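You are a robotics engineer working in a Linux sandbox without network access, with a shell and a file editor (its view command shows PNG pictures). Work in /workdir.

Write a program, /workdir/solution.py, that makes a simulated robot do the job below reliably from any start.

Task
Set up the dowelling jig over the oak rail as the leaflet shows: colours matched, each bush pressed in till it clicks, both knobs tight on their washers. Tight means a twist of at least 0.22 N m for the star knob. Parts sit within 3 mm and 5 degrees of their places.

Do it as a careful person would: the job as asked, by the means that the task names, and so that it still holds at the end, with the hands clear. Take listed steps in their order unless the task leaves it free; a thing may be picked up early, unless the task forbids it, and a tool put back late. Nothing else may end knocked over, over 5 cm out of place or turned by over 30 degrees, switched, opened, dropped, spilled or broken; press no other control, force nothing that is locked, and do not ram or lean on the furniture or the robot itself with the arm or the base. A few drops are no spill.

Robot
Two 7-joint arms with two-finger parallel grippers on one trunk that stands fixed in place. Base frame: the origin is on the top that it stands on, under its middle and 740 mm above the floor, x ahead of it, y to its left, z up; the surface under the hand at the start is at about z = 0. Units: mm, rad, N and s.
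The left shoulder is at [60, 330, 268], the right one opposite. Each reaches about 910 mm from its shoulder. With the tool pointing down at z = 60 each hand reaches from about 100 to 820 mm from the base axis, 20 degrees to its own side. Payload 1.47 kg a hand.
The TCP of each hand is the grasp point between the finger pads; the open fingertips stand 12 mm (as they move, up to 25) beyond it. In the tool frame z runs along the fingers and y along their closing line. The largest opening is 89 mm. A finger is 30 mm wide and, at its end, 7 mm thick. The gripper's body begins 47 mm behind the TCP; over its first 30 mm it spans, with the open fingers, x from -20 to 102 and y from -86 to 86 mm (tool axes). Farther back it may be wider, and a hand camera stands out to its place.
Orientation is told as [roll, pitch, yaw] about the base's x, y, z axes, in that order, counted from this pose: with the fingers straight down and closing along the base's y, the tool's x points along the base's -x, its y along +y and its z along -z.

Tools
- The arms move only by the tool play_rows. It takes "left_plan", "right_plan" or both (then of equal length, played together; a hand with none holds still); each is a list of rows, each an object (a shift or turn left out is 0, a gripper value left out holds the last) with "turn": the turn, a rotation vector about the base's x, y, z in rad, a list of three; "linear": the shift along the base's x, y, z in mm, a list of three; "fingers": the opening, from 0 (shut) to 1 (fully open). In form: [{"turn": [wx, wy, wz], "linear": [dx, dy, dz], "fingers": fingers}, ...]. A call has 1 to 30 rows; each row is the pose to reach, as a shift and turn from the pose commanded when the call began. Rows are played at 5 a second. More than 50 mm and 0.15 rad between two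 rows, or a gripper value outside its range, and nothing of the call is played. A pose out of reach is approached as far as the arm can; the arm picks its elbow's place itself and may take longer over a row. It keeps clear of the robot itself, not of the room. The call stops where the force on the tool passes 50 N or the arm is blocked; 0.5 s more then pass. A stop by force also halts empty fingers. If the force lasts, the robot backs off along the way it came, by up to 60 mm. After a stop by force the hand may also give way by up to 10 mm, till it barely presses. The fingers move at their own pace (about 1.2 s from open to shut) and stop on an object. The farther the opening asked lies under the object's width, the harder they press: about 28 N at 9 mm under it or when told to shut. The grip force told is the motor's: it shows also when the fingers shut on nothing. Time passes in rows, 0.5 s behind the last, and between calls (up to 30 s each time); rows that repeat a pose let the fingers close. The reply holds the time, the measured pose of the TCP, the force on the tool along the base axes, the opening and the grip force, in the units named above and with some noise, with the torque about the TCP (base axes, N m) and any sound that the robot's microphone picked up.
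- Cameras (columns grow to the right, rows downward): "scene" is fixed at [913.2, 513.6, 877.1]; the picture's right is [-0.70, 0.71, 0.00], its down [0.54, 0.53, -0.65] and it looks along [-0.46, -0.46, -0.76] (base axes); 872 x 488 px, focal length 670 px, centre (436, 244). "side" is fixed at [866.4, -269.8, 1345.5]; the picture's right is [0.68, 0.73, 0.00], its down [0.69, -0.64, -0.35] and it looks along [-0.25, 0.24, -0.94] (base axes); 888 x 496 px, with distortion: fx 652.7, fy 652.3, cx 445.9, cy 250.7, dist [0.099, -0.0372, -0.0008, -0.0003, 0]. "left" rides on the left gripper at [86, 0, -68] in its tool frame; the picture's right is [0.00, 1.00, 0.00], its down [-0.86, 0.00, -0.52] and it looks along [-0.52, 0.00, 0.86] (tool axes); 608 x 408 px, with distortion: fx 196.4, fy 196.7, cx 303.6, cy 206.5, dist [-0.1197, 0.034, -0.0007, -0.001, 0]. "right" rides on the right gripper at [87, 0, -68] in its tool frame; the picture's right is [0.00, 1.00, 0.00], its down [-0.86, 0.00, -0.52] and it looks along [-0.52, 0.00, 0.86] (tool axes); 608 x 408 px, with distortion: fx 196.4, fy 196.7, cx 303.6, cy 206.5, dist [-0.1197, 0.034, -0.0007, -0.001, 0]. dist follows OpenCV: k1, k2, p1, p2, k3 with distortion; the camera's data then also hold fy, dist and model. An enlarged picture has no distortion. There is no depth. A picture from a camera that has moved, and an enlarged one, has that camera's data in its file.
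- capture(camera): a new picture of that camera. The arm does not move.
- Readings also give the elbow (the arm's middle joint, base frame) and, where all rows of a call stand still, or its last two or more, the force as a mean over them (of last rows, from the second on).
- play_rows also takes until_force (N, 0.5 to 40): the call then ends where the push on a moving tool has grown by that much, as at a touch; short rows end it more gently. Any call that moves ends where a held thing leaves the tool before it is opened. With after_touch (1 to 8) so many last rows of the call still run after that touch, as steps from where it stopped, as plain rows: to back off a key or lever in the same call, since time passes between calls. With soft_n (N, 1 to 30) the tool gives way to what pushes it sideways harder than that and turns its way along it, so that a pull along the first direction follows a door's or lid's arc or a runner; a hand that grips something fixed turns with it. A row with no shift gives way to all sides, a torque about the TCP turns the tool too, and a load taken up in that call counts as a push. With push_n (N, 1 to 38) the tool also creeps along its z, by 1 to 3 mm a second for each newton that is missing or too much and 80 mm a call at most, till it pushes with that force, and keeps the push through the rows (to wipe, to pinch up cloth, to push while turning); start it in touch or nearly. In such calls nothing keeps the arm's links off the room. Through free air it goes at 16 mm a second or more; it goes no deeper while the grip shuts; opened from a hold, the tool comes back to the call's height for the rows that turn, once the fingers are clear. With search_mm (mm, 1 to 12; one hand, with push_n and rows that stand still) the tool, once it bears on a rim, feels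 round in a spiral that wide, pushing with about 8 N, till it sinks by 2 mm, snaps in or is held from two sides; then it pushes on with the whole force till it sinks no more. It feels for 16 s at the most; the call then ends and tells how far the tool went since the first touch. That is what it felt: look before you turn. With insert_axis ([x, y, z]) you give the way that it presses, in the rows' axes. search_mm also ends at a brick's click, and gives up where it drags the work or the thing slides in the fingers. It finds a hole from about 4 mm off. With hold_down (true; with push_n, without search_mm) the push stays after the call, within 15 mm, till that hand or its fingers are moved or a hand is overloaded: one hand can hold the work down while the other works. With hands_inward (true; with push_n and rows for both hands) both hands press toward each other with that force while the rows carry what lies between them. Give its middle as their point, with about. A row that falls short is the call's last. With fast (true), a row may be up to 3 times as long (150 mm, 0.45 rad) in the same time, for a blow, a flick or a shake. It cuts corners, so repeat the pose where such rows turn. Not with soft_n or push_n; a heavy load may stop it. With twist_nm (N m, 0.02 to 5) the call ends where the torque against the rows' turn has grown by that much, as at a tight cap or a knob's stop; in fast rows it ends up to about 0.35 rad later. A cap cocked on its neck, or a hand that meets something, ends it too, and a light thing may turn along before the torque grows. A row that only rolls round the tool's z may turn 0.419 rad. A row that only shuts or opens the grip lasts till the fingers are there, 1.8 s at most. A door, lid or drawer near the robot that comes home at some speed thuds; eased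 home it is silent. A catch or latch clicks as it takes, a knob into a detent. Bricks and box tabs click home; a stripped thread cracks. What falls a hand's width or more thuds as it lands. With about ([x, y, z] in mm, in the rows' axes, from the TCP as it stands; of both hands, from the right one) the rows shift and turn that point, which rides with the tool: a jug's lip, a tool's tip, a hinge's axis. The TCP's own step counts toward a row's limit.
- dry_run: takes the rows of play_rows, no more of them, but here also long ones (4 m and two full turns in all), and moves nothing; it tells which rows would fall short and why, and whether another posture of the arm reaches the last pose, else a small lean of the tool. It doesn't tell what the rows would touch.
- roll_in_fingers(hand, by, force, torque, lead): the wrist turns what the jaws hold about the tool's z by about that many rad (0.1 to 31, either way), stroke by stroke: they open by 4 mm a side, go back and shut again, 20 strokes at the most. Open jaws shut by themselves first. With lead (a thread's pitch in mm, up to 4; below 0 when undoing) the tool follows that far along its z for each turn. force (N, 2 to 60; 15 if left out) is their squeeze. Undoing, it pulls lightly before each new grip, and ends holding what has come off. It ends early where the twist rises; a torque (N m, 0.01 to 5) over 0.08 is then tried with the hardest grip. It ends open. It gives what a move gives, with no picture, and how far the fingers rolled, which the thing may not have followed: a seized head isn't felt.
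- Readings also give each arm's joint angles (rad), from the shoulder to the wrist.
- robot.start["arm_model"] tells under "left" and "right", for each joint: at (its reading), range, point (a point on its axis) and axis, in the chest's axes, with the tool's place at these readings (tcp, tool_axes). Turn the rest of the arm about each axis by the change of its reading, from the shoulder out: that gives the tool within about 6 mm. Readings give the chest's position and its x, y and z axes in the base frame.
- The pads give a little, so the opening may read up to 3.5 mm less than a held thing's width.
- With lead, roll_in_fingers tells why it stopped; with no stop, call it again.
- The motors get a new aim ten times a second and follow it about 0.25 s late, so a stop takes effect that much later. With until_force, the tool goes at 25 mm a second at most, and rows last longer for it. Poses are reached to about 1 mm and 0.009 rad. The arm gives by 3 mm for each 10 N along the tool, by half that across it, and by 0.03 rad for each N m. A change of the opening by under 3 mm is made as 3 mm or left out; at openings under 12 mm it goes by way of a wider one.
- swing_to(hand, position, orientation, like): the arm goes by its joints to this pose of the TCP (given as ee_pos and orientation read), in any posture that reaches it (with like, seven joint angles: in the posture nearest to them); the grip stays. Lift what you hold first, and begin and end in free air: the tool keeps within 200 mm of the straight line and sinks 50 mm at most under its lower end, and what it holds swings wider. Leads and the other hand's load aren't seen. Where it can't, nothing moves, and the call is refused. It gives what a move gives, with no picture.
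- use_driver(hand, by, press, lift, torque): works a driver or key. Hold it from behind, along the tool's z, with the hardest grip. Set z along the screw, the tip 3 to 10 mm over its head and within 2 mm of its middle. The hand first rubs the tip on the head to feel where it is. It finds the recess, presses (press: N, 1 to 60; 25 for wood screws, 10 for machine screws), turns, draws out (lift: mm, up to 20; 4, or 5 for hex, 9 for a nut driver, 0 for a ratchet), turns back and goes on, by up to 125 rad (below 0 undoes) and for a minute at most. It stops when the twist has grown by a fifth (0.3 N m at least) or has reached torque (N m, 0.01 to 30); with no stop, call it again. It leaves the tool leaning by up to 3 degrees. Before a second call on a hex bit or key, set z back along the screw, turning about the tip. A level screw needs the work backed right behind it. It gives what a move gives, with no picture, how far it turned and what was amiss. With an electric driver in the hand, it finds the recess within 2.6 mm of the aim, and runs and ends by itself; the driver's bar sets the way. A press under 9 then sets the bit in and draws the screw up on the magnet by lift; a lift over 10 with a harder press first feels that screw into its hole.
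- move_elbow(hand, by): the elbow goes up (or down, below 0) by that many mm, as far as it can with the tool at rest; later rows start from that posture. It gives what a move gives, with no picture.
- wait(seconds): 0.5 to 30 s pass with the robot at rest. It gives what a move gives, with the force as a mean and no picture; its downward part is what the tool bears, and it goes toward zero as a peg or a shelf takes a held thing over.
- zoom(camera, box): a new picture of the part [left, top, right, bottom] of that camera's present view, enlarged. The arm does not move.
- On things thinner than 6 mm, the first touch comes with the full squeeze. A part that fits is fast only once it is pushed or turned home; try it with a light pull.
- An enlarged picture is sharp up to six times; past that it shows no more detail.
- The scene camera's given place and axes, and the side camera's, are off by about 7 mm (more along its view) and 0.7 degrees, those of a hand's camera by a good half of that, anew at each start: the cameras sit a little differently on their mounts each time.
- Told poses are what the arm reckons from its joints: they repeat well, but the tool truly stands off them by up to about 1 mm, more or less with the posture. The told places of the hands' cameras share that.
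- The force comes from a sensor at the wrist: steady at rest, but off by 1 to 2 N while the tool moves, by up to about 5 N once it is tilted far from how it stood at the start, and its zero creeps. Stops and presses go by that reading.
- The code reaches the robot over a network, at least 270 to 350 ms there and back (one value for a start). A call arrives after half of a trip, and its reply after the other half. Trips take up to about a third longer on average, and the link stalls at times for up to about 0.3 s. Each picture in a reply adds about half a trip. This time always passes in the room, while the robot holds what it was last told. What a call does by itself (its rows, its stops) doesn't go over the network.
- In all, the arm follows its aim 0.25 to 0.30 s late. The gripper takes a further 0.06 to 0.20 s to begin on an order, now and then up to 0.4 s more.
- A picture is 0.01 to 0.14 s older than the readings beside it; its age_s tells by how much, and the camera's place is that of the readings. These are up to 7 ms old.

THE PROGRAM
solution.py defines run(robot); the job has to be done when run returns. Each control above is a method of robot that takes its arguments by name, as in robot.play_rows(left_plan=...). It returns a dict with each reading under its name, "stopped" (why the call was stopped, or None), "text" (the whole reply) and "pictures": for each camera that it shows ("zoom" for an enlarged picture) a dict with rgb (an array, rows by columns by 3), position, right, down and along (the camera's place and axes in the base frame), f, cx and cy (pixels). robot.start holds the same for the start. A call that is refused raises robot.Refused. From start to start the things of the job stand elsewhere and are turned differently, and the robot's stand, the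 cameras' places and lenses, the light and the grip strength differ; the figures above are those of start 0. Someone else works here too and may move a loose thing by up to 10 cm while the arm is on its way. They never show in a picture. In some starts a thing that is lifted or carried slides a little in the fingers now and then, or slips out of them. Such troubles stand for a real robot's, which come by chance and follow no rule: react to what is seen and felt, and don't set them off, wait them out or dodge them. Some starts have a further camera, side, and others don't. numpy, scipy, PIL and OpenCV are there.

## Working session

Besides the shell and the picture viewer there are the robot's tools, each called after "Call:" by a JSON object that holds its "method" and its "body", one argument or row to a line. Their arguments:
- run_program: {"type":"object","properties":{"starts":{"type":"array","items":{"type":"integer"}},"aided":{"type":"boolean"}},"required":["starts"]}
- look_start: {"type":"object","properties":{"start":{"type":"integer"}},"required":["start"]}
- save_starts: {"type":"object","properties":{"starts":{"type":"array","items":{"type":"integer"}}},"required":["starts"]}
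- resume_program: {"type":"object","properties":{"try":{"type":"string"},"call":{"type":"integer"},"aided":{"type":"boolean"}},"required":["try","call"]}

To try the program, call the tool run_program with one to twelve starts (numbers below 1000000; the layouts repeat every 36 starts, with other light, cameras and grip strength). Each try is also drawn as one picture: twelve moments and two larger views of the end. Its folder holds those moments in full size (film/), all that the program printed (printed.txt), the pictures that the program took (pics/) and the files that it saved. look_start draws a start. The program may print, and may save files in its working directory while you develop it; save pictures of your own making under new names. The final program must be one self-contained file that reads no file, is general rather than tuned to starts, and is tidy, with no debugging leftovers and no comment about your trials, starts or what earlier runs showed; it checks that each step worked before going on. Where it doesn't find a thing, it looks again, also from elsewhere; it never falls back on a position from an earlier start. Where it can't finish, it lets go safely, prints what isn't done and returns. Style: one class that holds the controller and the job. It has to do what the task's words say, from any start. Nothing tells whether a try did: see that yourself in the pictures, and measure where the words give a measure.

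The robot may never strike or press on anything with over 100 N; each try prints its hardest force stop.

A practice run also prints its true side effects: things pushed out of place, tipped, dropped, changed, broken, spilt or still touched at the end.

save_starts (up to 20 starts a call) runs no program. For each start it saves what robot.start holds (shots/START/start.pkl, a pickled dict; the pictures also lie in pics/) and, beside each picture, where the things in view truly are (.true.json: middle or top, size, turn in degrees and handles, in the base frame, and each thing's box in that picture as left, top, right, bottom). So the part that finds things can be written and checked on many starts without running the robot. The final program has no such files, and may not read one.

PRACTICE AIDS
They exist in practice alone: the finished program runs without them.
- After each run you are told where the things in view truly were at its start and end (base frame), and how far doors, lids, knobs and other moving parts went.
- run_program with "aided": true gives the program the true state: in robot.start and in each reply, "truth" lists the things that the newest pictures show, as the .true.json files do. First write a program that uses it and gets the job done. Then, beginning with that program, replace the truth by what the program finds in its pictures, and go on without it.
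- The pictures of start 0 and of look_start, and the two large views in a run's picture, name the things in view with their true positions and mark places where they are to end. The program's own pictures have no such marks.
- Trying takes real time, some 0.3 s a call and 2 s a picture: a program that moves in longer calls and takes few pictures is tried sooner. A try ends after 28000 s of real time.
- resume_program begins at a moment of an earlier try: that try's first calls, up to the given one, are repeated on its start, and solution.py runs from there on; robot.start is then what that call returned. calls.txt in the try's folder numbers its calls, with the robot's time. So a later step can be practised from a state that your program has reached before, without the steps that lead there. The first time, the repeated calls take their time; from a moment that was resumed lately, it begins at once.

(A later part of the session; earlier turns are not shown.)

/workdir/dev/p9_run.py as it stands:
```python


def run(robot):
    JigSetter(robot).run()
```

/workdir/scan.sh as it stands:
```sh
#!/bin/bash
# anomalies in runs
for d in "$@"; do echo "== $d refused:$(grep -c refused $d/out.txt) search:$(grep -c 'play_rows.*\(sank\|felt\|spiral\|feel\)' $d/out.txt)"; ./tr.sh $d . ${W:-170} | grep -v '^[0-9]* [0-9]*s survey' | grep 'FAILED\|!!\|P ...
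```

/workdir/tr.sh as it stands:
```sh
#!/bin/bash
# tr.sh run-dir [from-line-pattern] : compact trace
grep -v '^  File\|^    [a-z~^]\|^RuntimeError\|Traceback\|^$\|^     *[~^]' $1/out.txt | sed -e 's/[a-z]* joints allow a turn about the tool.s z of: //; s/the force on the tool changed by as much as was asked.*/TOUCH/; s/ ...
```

```bash
cd /workdir; sed -i 's/s0\\.\[0-6\]/s0\\.[0-5]/' scan.sh; ./scan.sh runs/022_*
```

```text
== runs/022_start37 refused:1 search:1
212 397s held s0.51 [-1.1 -0.1 18.9] d [ 2.3 -0.5 -1.3] [ -1. 21. -34.] o 24.1 Fz -0.8
298 562s !! install the washer 2 isn't found
580 1286s END cpu 98
== runs/022_start38 refused:0 search:2
157 303s !! pick the fingers didn't close on the yellow as planned
208 385s held s0.59 [-2.2 0.2 21.1] d [-0.4 0.1 -1. ] [ 2. 32. -0.] o 25.9 Fz -0.4
210 389s held s0.54 [-2.2 0.3 21.4] d [-0. 0.1 0.3] [ 2. -3. 0.] o 25.9 Fz 0.0
541 1194s END cpu 88
== runs/022_start47 refused:0 search:3
155 276s held s0.49 [-0.6 0.2 19.8] d [-0.2 -0.2 -0.5] [ 1. -14. -0.] o 26.0 Fz -0.4
512 1143s END cpu 73
== runs/022_start50 refused:0 search:4
512 1203s END cpu 72
== runs/022_start55 refused:0 search:6
162 305s held s0.53 [-0.8 0.3 19.1] d [ 0.4 -0.1 -0.3] [ 2. -20. 1.] o 25.9 Fz -0.5
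164 308s held s0.56 [-1.5 0.2 19.7] d [-0.8 -0.1 0.6] [ 2. 17. -0.] o 25.9 Fz -0.7
575 1248s END cpu 70
== runs/022_start58 refused:1 search:3
557 1283s END cpu 76
== runs/022_start60 refused:1 search:3
200 390s held s0.51 [-2.1 0.1 23. ] d [-1.1 0.1 -0.8] [ 0. -26. 0.] o 24.1 Fz -0.1
531 1238s END cpu 85
== runs/022_start89 refused:1 search:5
90 172s PLAN PUSH bar right [236.12 118.82 26.65] [ 26.19 -30.23 0. ]
104 202s !! examine the bar isn't where it was
146 270s PLAN PUSH bar right [237.53 117.3 26.65] [ 26.09 -30.32 0. ]
161 303s examine bar s0.58 [353. -14.8 4.8] t1 err[ 11. -11.8 -1.2] t0 rel [158.3 214.6 -34.5]
164 308s glance bar s0.57 d [-2. 1.2 -0.1] [-4. -3. 2.] 
228 429s held s0.40 [-2.2 0.4 21.7] d [-2.2 0.5 2.3] [ 2. 2. -1.] o 25.6 Fz -0.9
231 432s held s0.54 [-0.1 0.3 18.9] d [ 2.2 -0.1 -2.8] [ 2. -33. 0.] o 25.6 Fz -1.2
233 437s held s0.51 [ 0.3 0.3 18.4] d [ 0.4 0. -0.5] [ 2. -2. 0.] o 25.6 Fz -1.1
339 650s !! pick the knob 1 has left the fingers
385 745s lay_aside right 
640 1443s END cpu 114
```

```bash
cd /workdir && ls && ls runs | tail -20 && wc -l dev/p*.py && cat build.sh
```

```text
__pycache__
build.sh
dev
exp.sh
m.png
m0.png
m1.png
m2.png
mont.py
pics
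runs
scan.sh
shots
solution.py
start0
summ.py
tr.sh
018_start18
018_start9
019_start18
020_start18
021_start40
021_start43
021_start44
021_start45
021_start46
021_start53
021_start54
021_start57
022_start37
022_start38
022_start47
022_start50
022_start55
022_start58
022_start60
022_start89
  506 dev/p1_geom.py
  168 dev/p2_models.py
  341 dev/p3_motion.py
  279 dev/p4_seeing.py
  203 dev/p5_planning.py
  324 dev/p6_job.py
    4 dev/p9_run.py
 1825 total
#!/bin/bash
# ./build.sh            final program
# ./build.sh dev [x]    with the recorder; x = extra file of methods that override the job's
cd /workdir
cat dev/p[1-8]*.py $2 dev/p9_run.py > solution.py
[ "$1" = dev ] && cat dev/rec.py >> solution.py
python3 -m py_compile solution.py && wc -l solution.py
```

```bash
cd /workdir && cat dev/p1_geom.py dev/p2_models.py
```

```text
"""Set up the dowelling jig: rail, guide bar, three bushes, two washers, two knobs.

Every thing is a small model of boxes and cylinders. The same models serve to
find the things in the pictures, to measure them in the fingers and to keep
the arms clear of them. Units are mm, rad and N; poses are 4 x 4 matrices.
"""
import functools
import itertools

import cv2
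import numpy as np
from scipy.sparse.csgraph import dijkstra
from scipy.spatial.transform import Rotation

X, Y, Z = np.eye(3)
DOWN = np.diag([-1.0, 1.0, -1.0])
HANDS = ("left", "right")


# ---------------------------------------------------------------- geometry

def turn(vector):
    return Rotation.from_rotvec(vector).as_matrix()


def turn_vector(R):
    return Rotation.from_matrix(R).as_rotvec()


def unit(v):
    return v / np.maximum(np.linalg.norm(v, axis=-1, keepdims=True), 1e-9)


def pose(p=(0, 0, 0), R=np.eye(3)):
    T = np.eye(4)
    T[:3, :3], T[:3, 3] = R, p
    return T


def inverse(T):
    return pose(-T[:3, :3].T @ T[:3, 3], T[:3, :3].T)


def apply(T, points):
    return np.asarray(points) @ T[:3, :3].T + T[:3, 3]


def shifted(T, shift):
    return pose(T[:3, 3] + shift, T[:3, :3])


def level(T):
    """A pose set flat on the bench."""
    return pose(T[:3, 3] * (1, 1, 0), turn(heading(T[:3, 0]) * Z))


def angle(a, b):
    return float(np.arccos(np.clip(unit(a) @ unit(b), -1, 1)))


def align(a, b):
    """The least turn that takes direction a to direction b."""
    axis = np.cross(a, b)
    if np.linalg.norm(axis) < 1e-6:
        axis = np.cross(a, X if abs(a[0]) < 0.9 else Y)
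    return turn(unit(axis) * angle(a, b))


def heading(v):
    return float(np.arctan2(v[1], v[0]))


def wrapped(a, period=2 * np.pi):
    return (a + period / 2) % period - period / 2


def ramp(x, low, high):
    return np.clip((x - low) / (high - low), 0, 1)


def box(paint, x, y, z, frame=np.eye(4), **extra):
    """A solid that spans the given (from, to) ranges of a frame."""
    ends = np.array([x, y, z], float)
    half = np.abs(ends[:, 1] - ends[:, 0]) / 2
    corners = np.array(list(itertools.product((-1, 1), repeat=3))) * half
    T = frame @ pose(ends.mean(1))
    return dict(paint=paint, T=T, half=half, round=0, corners=apply(T, corners), **extra)


def cylinder(paint, radius, z, at=(0, 0), **extra):
    half = np.array([radius, radius, abs(z[1] - z[0]) / 2])
    a = np.arange(48) * np.pi / 24
    corners = np.vstack([np.c_[np.cos(a), np.sin(a), np.full(48, s)] for s in (-1, 1)]) * half
    T = pose([*at, np.mean(z)])
    return dict(paint=paint, T=T, half=half, round=2, corners=apply(T, corners), **extra)


def ball(centre, radius):
    return dict(box(None, *[(c - radius, c + radius) for c in centre]), round=3)


def placed(solids, T):
    return [dict(s, T=T @ s["T"], corners=apply(T, s["corners"])) for s in solids]


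def corners_of(solids, T=np.eye(4)):
    return apply(T, np.vstack([s["corners"] for s in solids]))


def lowest(solids, T):
    return float(corners_of(solids, T)[:, 2].min())


def distance(solid, points):
    """Signed distance of points from a solid."""
    p = solid["T"][:3, :3].T @ (points - solid["T"][:3, 3]).reshape(-1, 3).T
    k = max(solid["round"], 1)
    p[k - 1] = np.sqrt((p[:k] ** 2).sum(0))
    p = np.abs(p[k - 1:]) - solid["half"][k - 1:, None]
    return (np.sqrt((np.maximum(p, 0) ** 2).sum(0)) + np.minimum(p.max(0), 0)).reshape(points.shape[:-1])


def clearance(points, margins, solids, floor=0.0):
    """For each set of points, the least room (up to 20 mm) that is left beyond their margins."""
    room = points[..., 2] - floor
    low, high = points.min((0, 1)), points.max((0, 1))
    for s in solids:
        near = margins.max() + 20
        a, b = s["corners"].min(0) - near, s["corners"].max(0) + near
        if (a < high).all() and (b > low).all():
            inside = np.ones(room.shape, bool)
            for i in range(3):
                inside &= (points[..., i] > a[i]) & (points[..., i] < b[i])
            room[inside] = np.minimum(room[inside], distance(s, points[inside]) - s.get("margin", 0))
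    return np.minimum((room - margins).min(1), 20)


def surface(solid, spacing):
    """Points on a solid's surface."""
    steps = [np.linspace(-1, 1, int(np.ceil(2 * h / spacing)) + 1 + (h < 1e-6)) for h in solid["half"]]
    p = np.array(list(itertools.product(*steps)))
    p = p[np.abs(p).max(1) == 1]
    if solid["round"]:
        p[:, :2] = unit(p[:, :2]) * np.abs(p[:, :2]).max(1, keepdims=True)
    return apply(solid["T"], p * solid["half"])


def trace(solid, origin, rays, grow=0.0):
    """How far along each ray it enters the solid; infinite where it misses."""
    R, half = solid["T"][:3, :3], np.maximum(solid["half"] + grow, 1e-3)
    o, d, k = (origin - solid["T"][:3, 3]) @ R, R.T @ rays.T + 1e-12, solid["round"]
    middle, width = -o[:, None] / d, half[:, None] / np.abs(d)
    near, far = (middle - width).max(0), (middle + width).min(0)
    if k:
        a, b = (d[:k] ** 2).sum(0), o[:k] @ d[:k]
        root = b * b - a * (o[:k] @ o[:k] - half[0] ** 2)
        width = np.sqrt(np.maximum(root, 0))
        near = np.maximum(near, (-b - width) / a)
        far = np.where(root > 0, np.minimum(far, (-b + width) / a), -np.inf)
    return np.where((near <= far) & (far > 0), near, np.inf)


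# ---------------------------------------------------------------- pictures

def project(view, points):
    """Array coordinates (column, row) of points; far outside for those behind the lens."""
    p = (np.asarray(points) - view["T"][:3, 3]) @ view["T"][:3, :3]
    depth = np.maximum(p[..., 2], 1e-3)
    x, y = np.clip(p[..., 0] / depth, -4, 4), np.clip(p[..., 1] / depth, -4, 4)
    if view["dist"] is not None:
        k1, k2, p1, p2, _ = view["dist"]
        r = np.minimum(x * x + y * y, 4.5)
        s = 1 + k1 * r + k2 * r * r
        x, y = (x * s + 2 * p1 * x * y + p2 * (r + 2 * x * x),
                y * s + p1 * (r + 2 * y * y) + 2 * p2 * x * y)
    uv = np.stack([x, y], -1) * view["f"] + view["centre"]
    return np.where(p[..., 2:] > 5, uv, -1e4)


def in_picture(view, uv, margin=1):
    rows, columns = view["rgb"].shape[:2]
    return ((uv >= margin) & (uv <= np.array([columns, rows]) - 1 - margin)).all(-1)


def rays_through(view, uv):
    flat = (np.asarray(uv, float).reshape(-1, 2) - view["centre"]) / view["f"]
    return unit(np.c_[flat, np.ones(len(flat))]) @ view["T"][:3, :3].T


def sample(image, uv):
    """Interpolated values of an image on a two-dimensional grid of coordinates."""
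    return cv2.remap(image, uv.astype(np.float32), None, cv2.INTER_LINEAR, borderMode=cv2.BORDER_REPLICATE)


def likeness(paint, rgb):
    """How much colours look like a paint, from 0 to 1. The bench top has brightness 1."""
    r, g, b = np.moveaxis(rgb, -1, 0)
    light = np.maximum(np.maximum(r, g), b)
    r, g, b = np.log(r + 0.04), np.log(g + 0.04), np.log(b + 0.04)
    warm, yellow = r - g, (r + g) / 2 - b
    if paint == "green":
        return ramp(warm, -0.09, -0.17) * ramp(np.abs(yellow), 0.32, 0.2)
    if paint == "red":
        glare = ramp(warm, 0.15, 0.28) * ramp(g - b, 0.1, 0.03)
        return np.maximum(ramp(warm, 0.42, 0.6) * ramp(yellow - warm, 0.25, 0.0), glare)
    if paint == "blue":
        return ramp(yellow, -0.25, -0.45) * ramp(light, 0.2, 0.35)
    if paint == "yellow":
        return ramp(yellow - warm, 0.45, 0.65) * ramp(light, 0.3, 0.5)
    if paint == "brass":
        glare = ramp(light, 1.65, 1.85) * ramp(warm, 0.15, 0.1) * ramp(yellow, 0.12, 0.25)
        return np.maximum(ramp(yellow - warm, 0.38, 0.55) * ramp(light, 0.3, 0.5), glare)
    if paint == "wood":
        return (ramp(warm, 0.04, 0.11) * ramp(warm, 0.55, 0.42) * ramp(yellow, 0.14, 0.26)
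                * ramp(yellow - warm, 0.65, 0.48) * ramp(light, 0.35, 0.55))
    plain = ramp(np.abs(warm), 0.17, 0.09) * ramp(np.abs(yellow), 0.26, 0.15)
    if paint == "plate":
        return plain * ramp(light, 0.45, 0.7)
    if paint in ("steel", "bright"):
        return plain * ramp(light, 0.2, 0.4)
    if paint == "paper":
        return ramp(np.abs(warm), 0.09, 0.04) * ramp(np.abs(yellow - 0.03), 0.13, 0.06) * ramp(light, 0.8, 1.15)
    if paint == "frame":
        return ramp(light, 1.0, 0.75) * ramp(warm, -0.12, -0.05) * ramp(warm, 0.4, 0.3)
    tinted = ramp(warm, -0.12, -0.2) * ramp(light, 0.3, 0.45)
    return ramp(light, 1.05, 0.75) * (1 - tinted) * ramp(np.abs(yellow) * light, 0.2, 0.1)


def filling(paint, rgb):
    """The likeness of colours within an outline, where glare may have bleached brass to white."""
    white = 0.6 * ramp(rgb.min(-1), 1.4, 1.65) if paint == "brass" else 0
    return np.maximum(likeness(paint, rgb), white)


def outline(view, corners, spacing):
    """Points on the outline of a convex body, with the outward normals in the picture."""
    camera = inverse(view["T"])
    if apply(camera, corners)[:, 2].min() < 30:
        corners = np.linspace(corners[:8, None], corners[:8], 12).reshape(-1, 3)
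        corners = corners[apply(camera, corners)[:, 2] > 30]
        if len(corners) < 40:
            return np.zeros((0, 3)), np.zeros((0, 2))
    p = apply(camera, corners)
    flat = (p[:, :2] / p[:, 2:] * view["f"]).astype(np.float32)
    hull = cv2.convexHull(flat, returnPoints=False)[:, 0]
    ring = np.r_[hull, hull[0]]
    run = np.r_[0, np.cumsum(np.linalg.norm(np.diff(flat[ring], axis=0), axis=1))]
    count = int(np.clip(run[-1] / spacing, 12, 240))
    at = (np.arange(count) + 0.5) * run[-1] / count
    side = np.searchsorted(run, at) - 1
    a, b = corners[ring[side]], corners[ring[side + 1]]
    points = a + (b - a) * ((at - run[side]) / (run[side + 1] - run[side]))[:, None]
    along = unit(project(view, points + 0.1 * unit(b - a)) - project(view, points))
    return points, np.c_[along[:, 1], -along[:, 0]]


def edges(view, solids, others=()):
    """The visible outline points of the painted solids: places, picture normals, solid numbers."""
    found = []
    for i, s in enumerate(solids):
        if s["paint"]:
            corners = s["corners"][np.argsort(s["corners"][:, 2])[4:]] if s["paint"] in PLATES else s["corners"]
            found.append((*outline(view, corners, 7), i))
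    points, normals = np.vstack([f[0] for f in found]), np.vstack([f[1] for f in found])
    owner = np.concatenate([np.full(len(f[0]), f[2]) for f in found])
    keep = in_picture(view, project(view, points), 3)
    points, normals, owner = points[keep], normals[keep], owner[keep]
    eye = view["T"][:3, 3]
    rays, depth = unit(points - eye), np.linalg.norm(points - eye, axis=1)
    paints = np.array([str(s["paint"]) for s in solids])[owner]
    keep = np.ones(len(points), bool)
    for i, s in enumerate([*solids, *others]):
        if s["half"].min() > 0.2:
            own = i < len(solids)
            hit = trace(s, eye, rays, -0.2 if own else 0.7)
            lost = np.isfinite(hit) & (paints == s["paint"]) & (own or s["paint"] == "dark")
            if s["paint"] == "plate":
                lost |= (paints == "bright") & np.isfinite(hit) & np.isinf(trace(s, eye, rays, -8))
            keep &= (owner == i) | ((hit > depth) & ~lost)
    return points[keep], normals[keep], owner[keep]


def match(view, solids, others, reach):
    """Pair a model's outlines with the picture's edges within about `reach` mm.

    Returns the points, for each the way in which a shift moves it across its
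    edge, how far (mm) it has to go, and how well (0 to 1) an edge supports it.
    """
    points, normals, owner = edges(view, solids, others)
    if len(points) == 0:
        return points, points, np.zeros(0), np.zeros(0)
    uv = project(view, points)
    slope = np.stack([((project(view, points + 0.1 * e) - uv) * normals).sum(1) * 10 for e in np.eye(3)], 1)
    scale = np.linalg.norm(slope, axis=1)
    sigma = np.maximum(reach * scale, 1.2)[:, None]
    offsets = np.linspace(-2.5, 2.5, 31) * sigma
    step = np.maximum(sigma / 6, 1.0)[..., None] * normals[:, None]
    line = uv[:, None] + offsets[..., None] * normals[:, None]
    inner, outer = sample(view["rgb"], line - step), sample(view["rgb"], line + step)
    light = cv2.dilate((inner + outer).mean(-1) / 2, np.ones((1, 13)))
    contrast = np.linalg.norm(inner - outer, axis=-1) / (0.2 + 0.85 * light)
    inner, outer = sample(view["rgb"], line - 2.5 * step), sample(view["rgb"], line + 2.5 * step)
    agree = np.ones_like(contrast)
    for i in np.unique(owner):
        paint, rows = solids[i]["paint"], owner == i
        if paint != "edge":
            inside = filling(paint, inner[rows])
            outside = likeness(paint, outer[rows])
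            if paint in PLATES:
                outside *= ramp(outer[rows].mean(-1) / (inner[rows].mean(-1) + 0.01), 0.7, 0.9)
            agree[rows] = inside * (1 - 0.8 * outside)
    strength = ramp(contrast, 0.06, 3.0) ** 0.5 * (0.03 + agree)
    weight = (strength * contrast ** 0.5) ** 2 * np.exp(-0.5 * (offsets / sigma) ** 2) + 1e-12
    weight /= weight.sum(1, keepdims=True)
    shift = (weight * offsets).sum(1)
    support = ramp((weight * strength).sum(1), 0.03, 0.2) * np.exp(-0.125 * (shift / sigma[:, 0]) ** 4)
    return points, slope / scale[:, None], shift / scale, support


def equations(view, solids, others, reach, centre):
    """Weighted rows that tie a small shift and a turn about a centre to the edges in a picture."""
    points, across, shift, support = match(view, solids, others, reach)
    weight = np.sqrt(support / (1 + (shift / reach) ** 2) / 8) / max(0.15, 0.4 * reach, view["doubt"])
    return np.c_[across, np.cross(points - centre, across)] * weight[:, None], shift * weight


def resemblance(view, solids, others):
    """How well a picture shows the solids, from 0 to 1, and what share of them is in sight."""
    corners, size = project(view, corners_of(solids)), np.array(view["rgb"].shape[1::-1])
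    low, high = corners.min(0), corners.max(0) if corners.min() > -5e3 else 2 * size
    low, high = np.clip((low, high), -0.3 * size, 1.3 * size)
    if (high <= low).any() or corners.max() < -5e3:
        return 0.0, 0.0
    pad = 0.1 * (high - low).min()
    uv = np.stack(np.meshgrid(*np.linspace(low - pad, high + pad, 56).T), -1)
    eye, rays = view["T"][:3, 3], rays_through(view, uv)
    depths = np.array([trace(s, eye, rays) - 0.05 * (s["half"].min() < 0.2) for s in solids])
    depth, nearest = depths.min(0), depths.argmin(0)
    hit = np.isfinite(depth)
    free = in_picture(view, uv).ravel()
    middle = np.linalg.norm(solids[0]["T"][:3, 3] - eye)
    for s in others:
        behind = np.where(hit, depth, np.inf if s["paint"] == solids[0]["paint"] else middle)
        free &= trace(s, eye, rays, 1.0) >= behind
    share = (hit & free).sum() / max(hit.sum(), 1)
    if share < 0.1:
        return 0.0, share
    rgb, paints = sample(view["rgb"], uv).reshape(-1, 3), np.array([str(s["paint"]) for s in solids])[nearest]
    scores, weights = [], []
    for paint in set(paints[hit & free]) - {"edge", "None"}:
        where = hit & free & (paints == paint)
< truncated lines 352-411 >
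...rows + 7, 8)), -1)
    rays, depth = rays_through(view, uv), np.full(uv.size // 2, 3000.0)
    for s in solids:
        depth = np.minimum(depth, np.maximum(trace(s, view["T"][:3, 3], rays, 2.0), 0))
    return cv2.erode(depth.reshape(uv.shape[:2]).astype(np.float32), np.ones((2, 2)))


def paint_map(views, paint, height):
    """How much each cell of a level plane looks like a paint; steep and sharp views count most."""
    points = np.dstack([GRID, np.full(GRID.shape[:2], height)])
    total, weights = np.zeros(GRID.shape[:2]), np.full(GRID.shape[:2], 1e-4)
    for view in views:
        rough = in_picture(view, project(view, points[::10, ::10]), -40)
        if rough.any():
            cells = tuple(slice(max(10 * i.min() - 10, 0), 10 * i.max() + 10) for i in np.nonzero(rough))
            uv, offset = project(view, points[cells]), view["T"][:3, 3] - points[cells]
            far = np.linalg.norm(offset, axis=-1)
            weight = in_picture(view, uv) * (sample(view["sight"], uv / 8) > far - 25)
            weight = weight * ((offset[..., 2] / far) ** 6 * (view["f"][0] / far) ** 2 if height < 40 else 1)
            total[cells] += weight * likeness(paint, sample(view["rgb"], uv))
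            weights[cells] += weight
    return (total / weights).astype(np.float32)


def pattern(model):
    """Rings of points just inside and outside each painted face: (paint, points, weight of each)."""
    rings = []
    for s in model[:1] if model[0]["round"] else model:
        if s["paint"] not in (None, "edge"):
            thin = 2 if s["round"] else int(s["half"].argmin())
            wide = [i for i in range(3) if i != thin]
            half = s["half"][wide]
            inset = np.clip(0.1 * half.min(), 5, 12)
            if s["round"]:
                shape = np.array([turn(k * np.pi / 6 * Z)[:2, 0] for k in range(12)])
            else:
                shape = np.array(list(itertools.product(*[np.linspace(-1, 1, 3 + int(h ** 0.5 / 3)) for h in half])))
                shape = shape[np.abs(shape).max(1) == 1]
            for sign, size in ((1, np.maximum(half - inset, 0)), (-1, half + inset + 3)):
                points = np.tile(s["half"], (len(shape), 1))
                points[:, wide] = shape * size
                rings.append((s["paint"], apply(s["T"], points), sign * half.sum() ** 0.5 / len(shape)))
    total = sum(weight * len(points) for _, points, weight in rings[::2])
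    return [(paint, points, weight / total) for paint, points, weight in rings]


def sightings(model, heights, maps, area, count):
    """The likeliest level poses of a model in the paint maps, as (score, pose), the best first."""
    pad, (rows, columns) = 70, GRID.shape[:2]
    padded = functools.cache(lambda paint, level: np.pad(maps(paint, level), pad))
    best, choice = np.zeros((rows, columns), np.float32), np.zeros((rows, columns), int)
    yaws = [0] if model[0]["round"] else np.radians(np.arange(0, 360, 4))
    poses, rings = [pose(z * Z, turn(yaw * Z)) for z in heights for yaw in yaws], pattern(model)
    for number, T in enumerate(poses):
        score = np.zeros_like(best)
        for paint, points, weight in rings:
            for i, j, k in np.rint(apply(T, points) / (CELL, CELL, 12)).astype(int) + (pad, pad, 0):
                score += np.float32(weight) * padded(paint, 12 * max(k, 0))[i:i + rows, j:j + columns]
        choice[score > best] = number
        best = np.maximum(best, score * area)
    found = []
    for _ in range(count):
        cell = np.unravel_index(best.argmax(), best.shape)
        if best[cell] > 0.12:
            found.append((float(best[cell]), shifted(poses[choice[cell]], (*GRID[cell], 0))))
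        best[np.linalg.norm(GRID - GRID[cell], axis=-1) < 24] = 0
    return found


def blob_centre(views, solid, guess):
    """The point near a guess at which the views agree on a patch of a round solid's paint and size."""
    steps = np.arange(-21, 22, 1.5)
    heights = np.arange(max(3, guess[2] - 27), max(40, guess[2] + 15), 1.5)
    points = np.array(list(itertools.product(steps + guess[0], steps + guess[1], heights)))
    score = -(np.linalg.norm((points - guess) * (1, 1, 0.5), axis=1) / 70) ** 2
    for view in views:
        image = cv2.resize(filling(solid["paint"], view["rgb"][::2, ::2]), None, fx=0.5, fy=0.5)
        radius = solid["half"][0] * view["f"][0] / np.linalg.norm(guess - view["T"][:3, 3]) / 4
        image = cv2.GaussianBlur(image, (0, 0), 0.6 * radius) - 0.7 * cv2.GaussianBlur(image, (0, 0), 1.3 * radius)
        score += sample(image, project(view, points)[None] / 4)[0]
    return points[score.argmax()]


def fit_round(model, guess, views, scene):
    """The pose and score of a round part near a guess, whichever way it stands or lies."""
    centre, spread = blob_centre(views, model[0], guess), (6, 6, 6, 0.4, 0.4, 0.4)
    turns = [turn(yaw * Z) @ turn(tilt * Y) for tilt in (0, np.pi) for yaw in (0, np.pi / 6)]
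    turns += [turn(k * np.pi / 4 * Z) @ turn(1.4 * Y) for k in range(8)]
    fits = [fit(model, pose(centre, R), views, scene, spread, (4, 3, 2, 1.2)) for R in turns]
    fits = [fit(model, T @ pose(R=turn(spin * Z)), views, scene, spread, (2.5, 1.6, 1, 0.7, 0.5, 0.4))
            for T, _ in sorted(fits, key=lambda f: -f[1])[:3]
            for spin in ((0, np.pi / 6) if len(model) > 6 else (0,))]
    heights = [min(distance(s, T[None, :3, 3])[0] for s in scene if not s["round"]) for T, _ in fits]
    T, score = max(((T, score * ramp(lowest(model, T), -9, -3) * ramp(height, -2, 1))
                    for (T, score), height in zip(fits, heights)), key=lambda f: f[1])
    return shifted(T, max(-lowest(model, T), 0) * Z), score


# ------------------------------------------------------------------ models
# A solid without paint only hides things and stands in the way; a flat one is
# only a mark to be seen. Round parts have their origin in the middle of the
# piece that the fingers take, with z up when they stand the right way.

COLOURS = ("red", "yellow", "blue")
PLATE_TOP, RAIL_TOP, BAR_TOP, STUD_TOP = 12.0, 36.0, 48.0, 66.0
STUD_X, BUSH_X, THREAD_PITCH = 118.0, dict(zip(COLOURS, (-50.0, 0.0, 50.0))), 1.25
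BORE = dict(zip(COLOURS, (3.6, 4.6, 5.6)))
SHANK = dict(zip(COLOURS, (6.0, 7.0, 8.0)))


def label(colour, y, z):
    return box(colour, (BUSH_X[colour] - 16.8, BUSH_X[colour] + 16.8), y, (z, z))


def bush_model(colour):
    return [cylinder(colour, 12.8, (-6, 6)), cylinder("steel", SHANK[colour], (-17, -6)),
            cylinder("dark", BORE[colour], (6, 6)), cylinder("dark", BORE[colour] - 0.5, (-17, -17))]


LEAFLET_FACE = pose((0, -96.5, 0), turn(-0.52 * X))
MODELS = {
    "bed": [box("plate", (-139.8, 139.8), (-54.8, 54.8), (0, 11.3)),
            box("frame", (-102.3, 102.3), (-34.7, 34.7), (PLATE_TOP, 19.2)),
            *[label(c, (-52, -38), PLATE_TOP) for c in COLOURS],
            *[cylinder(None, 4, (PLATE_TOP, STUD_TOP - 0.5), (x, 0)) for x in (-STUD_X, STUD_X)],
            *[cylinder("edge", 3, (STUD_TOP, STUD_TOP), (x, 0)) for x in (-STUD_X, STUD_X)]],
    "board": [box("wood", (-94.8, 94.8), (-89.6, 89.6), (0, 9)),
              box(None, (-85, 85), (-77, -43), (9, 22)),
              box("edge", (-84.8, 84.8), (-76.8, -43), (22, 22)),
              *[cylinder(None, 3, (9, 21), (x, y)) for x in (-45, 45) for y in (-3, 58)]],
    "tray": [box("steel", (-140, 140), (-75, 75), (0, 9)),
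             *[box("wood", (x - 6, x + 6), (15, 65), (9, 17)) for x in (-85, 85)]],
    "leaflet": [box("paper", (-210, 210), (0, 3), (0, 303), LEAFLET_FACE, margin=5),
                box(None, (-210, 210), (-96.5, 96.5), (0, 4), margin=3),
                box(None, (-135, 135), (-10, 65), (0, 145))],
    "rail": [box("wood", (-90, 90), (-22.5, 22.5), (-12, 12))],
    "bar": [box("bright", (-134, 134), (-20, 20), (-6, 6)),
            *[label(c, (-19.5, -13.6), 6) for c in COLOURS],
            *[cylinder("edge", SHANK[c] + 0.4, (6, 6), (BUSH_X[c], 0)) for c in COLOURS],
            *[cylinder("edge", 4.4, (6, 6), (x, 0)) for x in (-STUD_X, STUD_X)]],
    "washer": [cylinder("brass", 12.95, (-3, 3)),
               *[cylinder("edge", 4.2, (z, z)) for z in (-3, 3)]],
    "knob": [cylinder("dark", 15.7, (-6.2, 6.2)), cylinder("dark", 9.5, (-22.2, -6.2)),
             *[cylinder("dark", 5.1, (-6.2, 6.2), 15.4 * turn(k * np.pi / 3 * Z)[:2, 0]) for k in range(6)]],
    **{c: bush_model(c) for c in COLOURS},
}
PARTS = ("rail", "bar", *COLOURS, "washer 1", "washer 2", "knob 1", "knob 2")
SYMMETRY = {"rail": 2, "bar": 1, "knob": 6}
LEAN_AT_HOME = {"rail": 0.8, "bar": 0.8, "washer": 0.55, "knob": 0.8, **dict.fromkeys(COLOURS, 1.06)}
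# Heights over a part's place: at which it enters it, is let go, and counts as put in.
ENTRY = {"rail": 7.5, "bar": 30.0, "washer": 18.0, "knob": 12.0, **dict.fromkeys(COLOURS, 11.0)}
LET_GO = {"rail": 0.0, "bar": 0.0, "washer": 2.0, "knob": 6.0, **dict.fromkeys(COLOURS, 2.0)}
PUT_IN = {"rail": 2.8, "bar": 2.8, "washer": 4.0, "knob": 9.5, **dict.fromkeys(COLOURS, 4.5)}
KNOB_FLATS, KNOB_CLEAR = 36.9, 53.0     # openings that hold a knob, and that pass round its lobes
TIGHTENING = 0.4            # the twist (N m) that a knob has to hold, well over the 0.22 asked for
THREAD_RUN = 7.3            # how far a knob goes down from its first thread to its washer
STEEPEST = 1.1              # the tool's greatest tilt
PLATES = ("plate", "bright")    # paints of boxes whose sides are too dark to show: their top face is the outline
RIVALS = {"brass": ("yellow",), "dark": ("frame",), "steel": ("plate", "bright", "frame"), "bright": ("plate", "frame")}
TRUNK = [cylinder(None, 48, (0, 60)), box(None, (-90, 60), (-32, 32), (60, 125)),
         cylinder(None, 26, (0, 1200), (-5, 0))]
TALLEST = 275.0             # nothing on the bench stands higher
FULL_OPENING = 88.7
ARM_GIVE = 0.3              # mm for each newton along the tool
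HOVER = 70.0                # the hand comes to a part, and leaves it, straight from so far above
STRETCHED_ELBOW = 0.66      # the fourth joint's reading just short of a straight arm
WIDE = (6, 5, 4, 3, 2, 1.5, 1, 0.6, 0.4)    # how far a fit reaches for edges, round by round
NARROW = (3, 2.2, 1.5, 1, 0.6, 0.4, 0.3)
JOINT_WEIGHTS = np.array([1.5, 1.5, 1.0, 1.2, 0.7, 0.7, 0.35])


def finger_tip(opening):
    """How far the finger tips stand beyond the TCP: the linkage swings them out as they shut."""
    return float(np.sqrt(53 ** 2 - (opening / 2 - 10) ** 2) - 28.4)


def hand_model(opening):
    """The fingers, their linkage and the gripper's body, in the tool frame."""
    tip, y = finger_tip(opening), opening / 2
    solids = []
    for s in (-1, 1):
        solids += [box("dark", (-15, 15), (s * (y + 0.3), s * (y + 7.6)), (tip - 36.3, tip)),
                   box("dark", (-7.7, 7.7), (s * (y + 6), s * (y + 14.1)), (tip - 45, tip - 10.9)),
                   box(None, (-17, 17), (s * (y + 2), s * (y + 24)), (tip - 70, tip - 36)),
                   box(None, (-7, 7), (s * (y + 2), s * (0.72 * y + 55)), (tip - 100, tip - 54))]
    camera = pose((91, 0, -82), turn(-0.54 * Y))
    return solids + [box(None, (-23, 30), (-52, 52), (-90, -47)), box(None, (-34, 37), (-52, 52), (-150, -90)),
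                     box(None, (-56, -33), (-18, 18), (-119, -79)),
                     box(None, (-13, 13), (-13, 13), (-13, 13), camera, lens=True),
                     box(None, (-70, -12), (-5, 5), (-6, 6), pose((91, 0, -83), turn(-0.6 * Y)), lens=True),
                     box(None, (-9, 9), (30, 52), (-173, -155)), cylinder(None, 38, (-290, -150))]


@functools.cache
def hand_points(opening, fine):
    """Points on the hand and the room that each needs: little at work, more on the way."""
    points, margins = [], []
    for s in hand_model(opening)[:-1 if fine else None]:
        points.append(surface(s, (5.2 if s["paint"] else 22) if fine else 40))
        margins.append(np.full(len(points[-1]), (1.3 if s["paint"] else 6) if fine else 20))
    return np.vstack(points), np.concatenate(margins)


def headroom(tools, opening):
    """The room that the hand has over the bench at each pose."""
    points, margins = hand_points(round(opening), True)
    return (tools[:, 2, :3] @ points.T + tools[:, 2, 3:] - margins).min(1)


def kind(name):
    return name.split()[0]


def is_round(name):
    return bool(MODELS[kind(name)][0]["round"])


def spun(T, count):
    """A pose, turned about its own z in so many equal steps."""
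    return np.array([T @ pose(R=turn(2 * np.pi * k / count * Z)) for k in range(count)])


def home(name):
    """Where a part belongs, in the bed's frame."""
    if name in COLOURS:
        return pose((BUSH_X[name], 0, BAR_TOP + 6))
    stud = STUD_X if name.endswith("1") else -STUD_X
    return pose({"rail": (0, 0, RAIL_TOP - 12), "bar": (0, 0, BAR_TOP - 6), "washer": (stud, 0, BAR_TOP + 3),
                 "knob": (stud, 0, BAR_TOP + 6 + 22.2)}[kind(name)])


def toppled(name, T):
    """How a round part lies on the bench once it has fallen on its side."""
    R = align(T[:3, 2], unit(T[:3, 2] * (1, 1, 0))) @ T[:3, :3]
    if kind(name) == "knob":
        R = R @ turn(wrapped(heading(R[2, :2]) - np.pi / 6, np.pi / 3) * Z)
    return pose((*T[:2, 3], -lowest(MODELS[kind(name)], pose(R=R))), R)


@functools.cache
def grips(part):
    """The ways to take a part: (cost, lean, width, holds), with the holds as (cost, tool pose on the part)."""
    _, half_width, half_height = MODELS[part][0]["half"]
    if is_round(part):
        sides = [(0, KNOB_FLATS, 0), (np.pi / 6, 41, 0.8)] if part == "knob" else [(0, 2 * half_width, 0)]
        leans, offsets, patch_x = np.arange(-165, 181, 15), (0, -3, 3, -6, 6, -10, 10), [0]
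    else:
        sides = [(0, 2 * half_width, 0), (np.pi, 2 * half_width, 0)]
        leans, offsets, patch_x = np.arange(-45, 46, 15), (0, -20, 20, -40, 40), np.arange(-80, 81, 2)
    patch = np.array(list(itertools.product(patch_x, [0], np.linspace(-half_height, half_height, 25))))
    found = []
    for (spin, width, extra), lean in itertools.product(sides, np.radians(leans)):
        R, tip, holds = turn(spin * Z) @ turn(lean * Y) @ DOWN, finger_tip(width), []
        for offset, beyond in itertools.product(offsets, (10, 7, 5.5, 4.2, 3, 1.6, 0, -2, -4, -6, -9)):
            aside = R[:, 0] if is_round(part) else X
            grip = pose(offset * aside - (tip - beyond) * R[:, 2], R)
            x, _, z = apply(inverse(grip), patch).T
            covered = ((np.abs(x) < 14) & (z < tip - 0.5)).sum() / (25 if is_round(part) else 25 * 14)
            centred = offset == 0 or lean != 0 or not is_round(part)
            if centred and covered > (0.42 if is_round(part) else 0.22):
                holds.append((2 * (1 - min(covered, 1)) + 0.03 * abs(offset) + 0.01 * abs(beyond - 7), grip))
        found.append((extra + 0.3 * min(abs(lean), np.pi - abs(lean)), abs(lean), width,
                      sorted(holds, key=lambda hold: hold[0])))
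    return sorted(found, key=lambda family: family[0])
```

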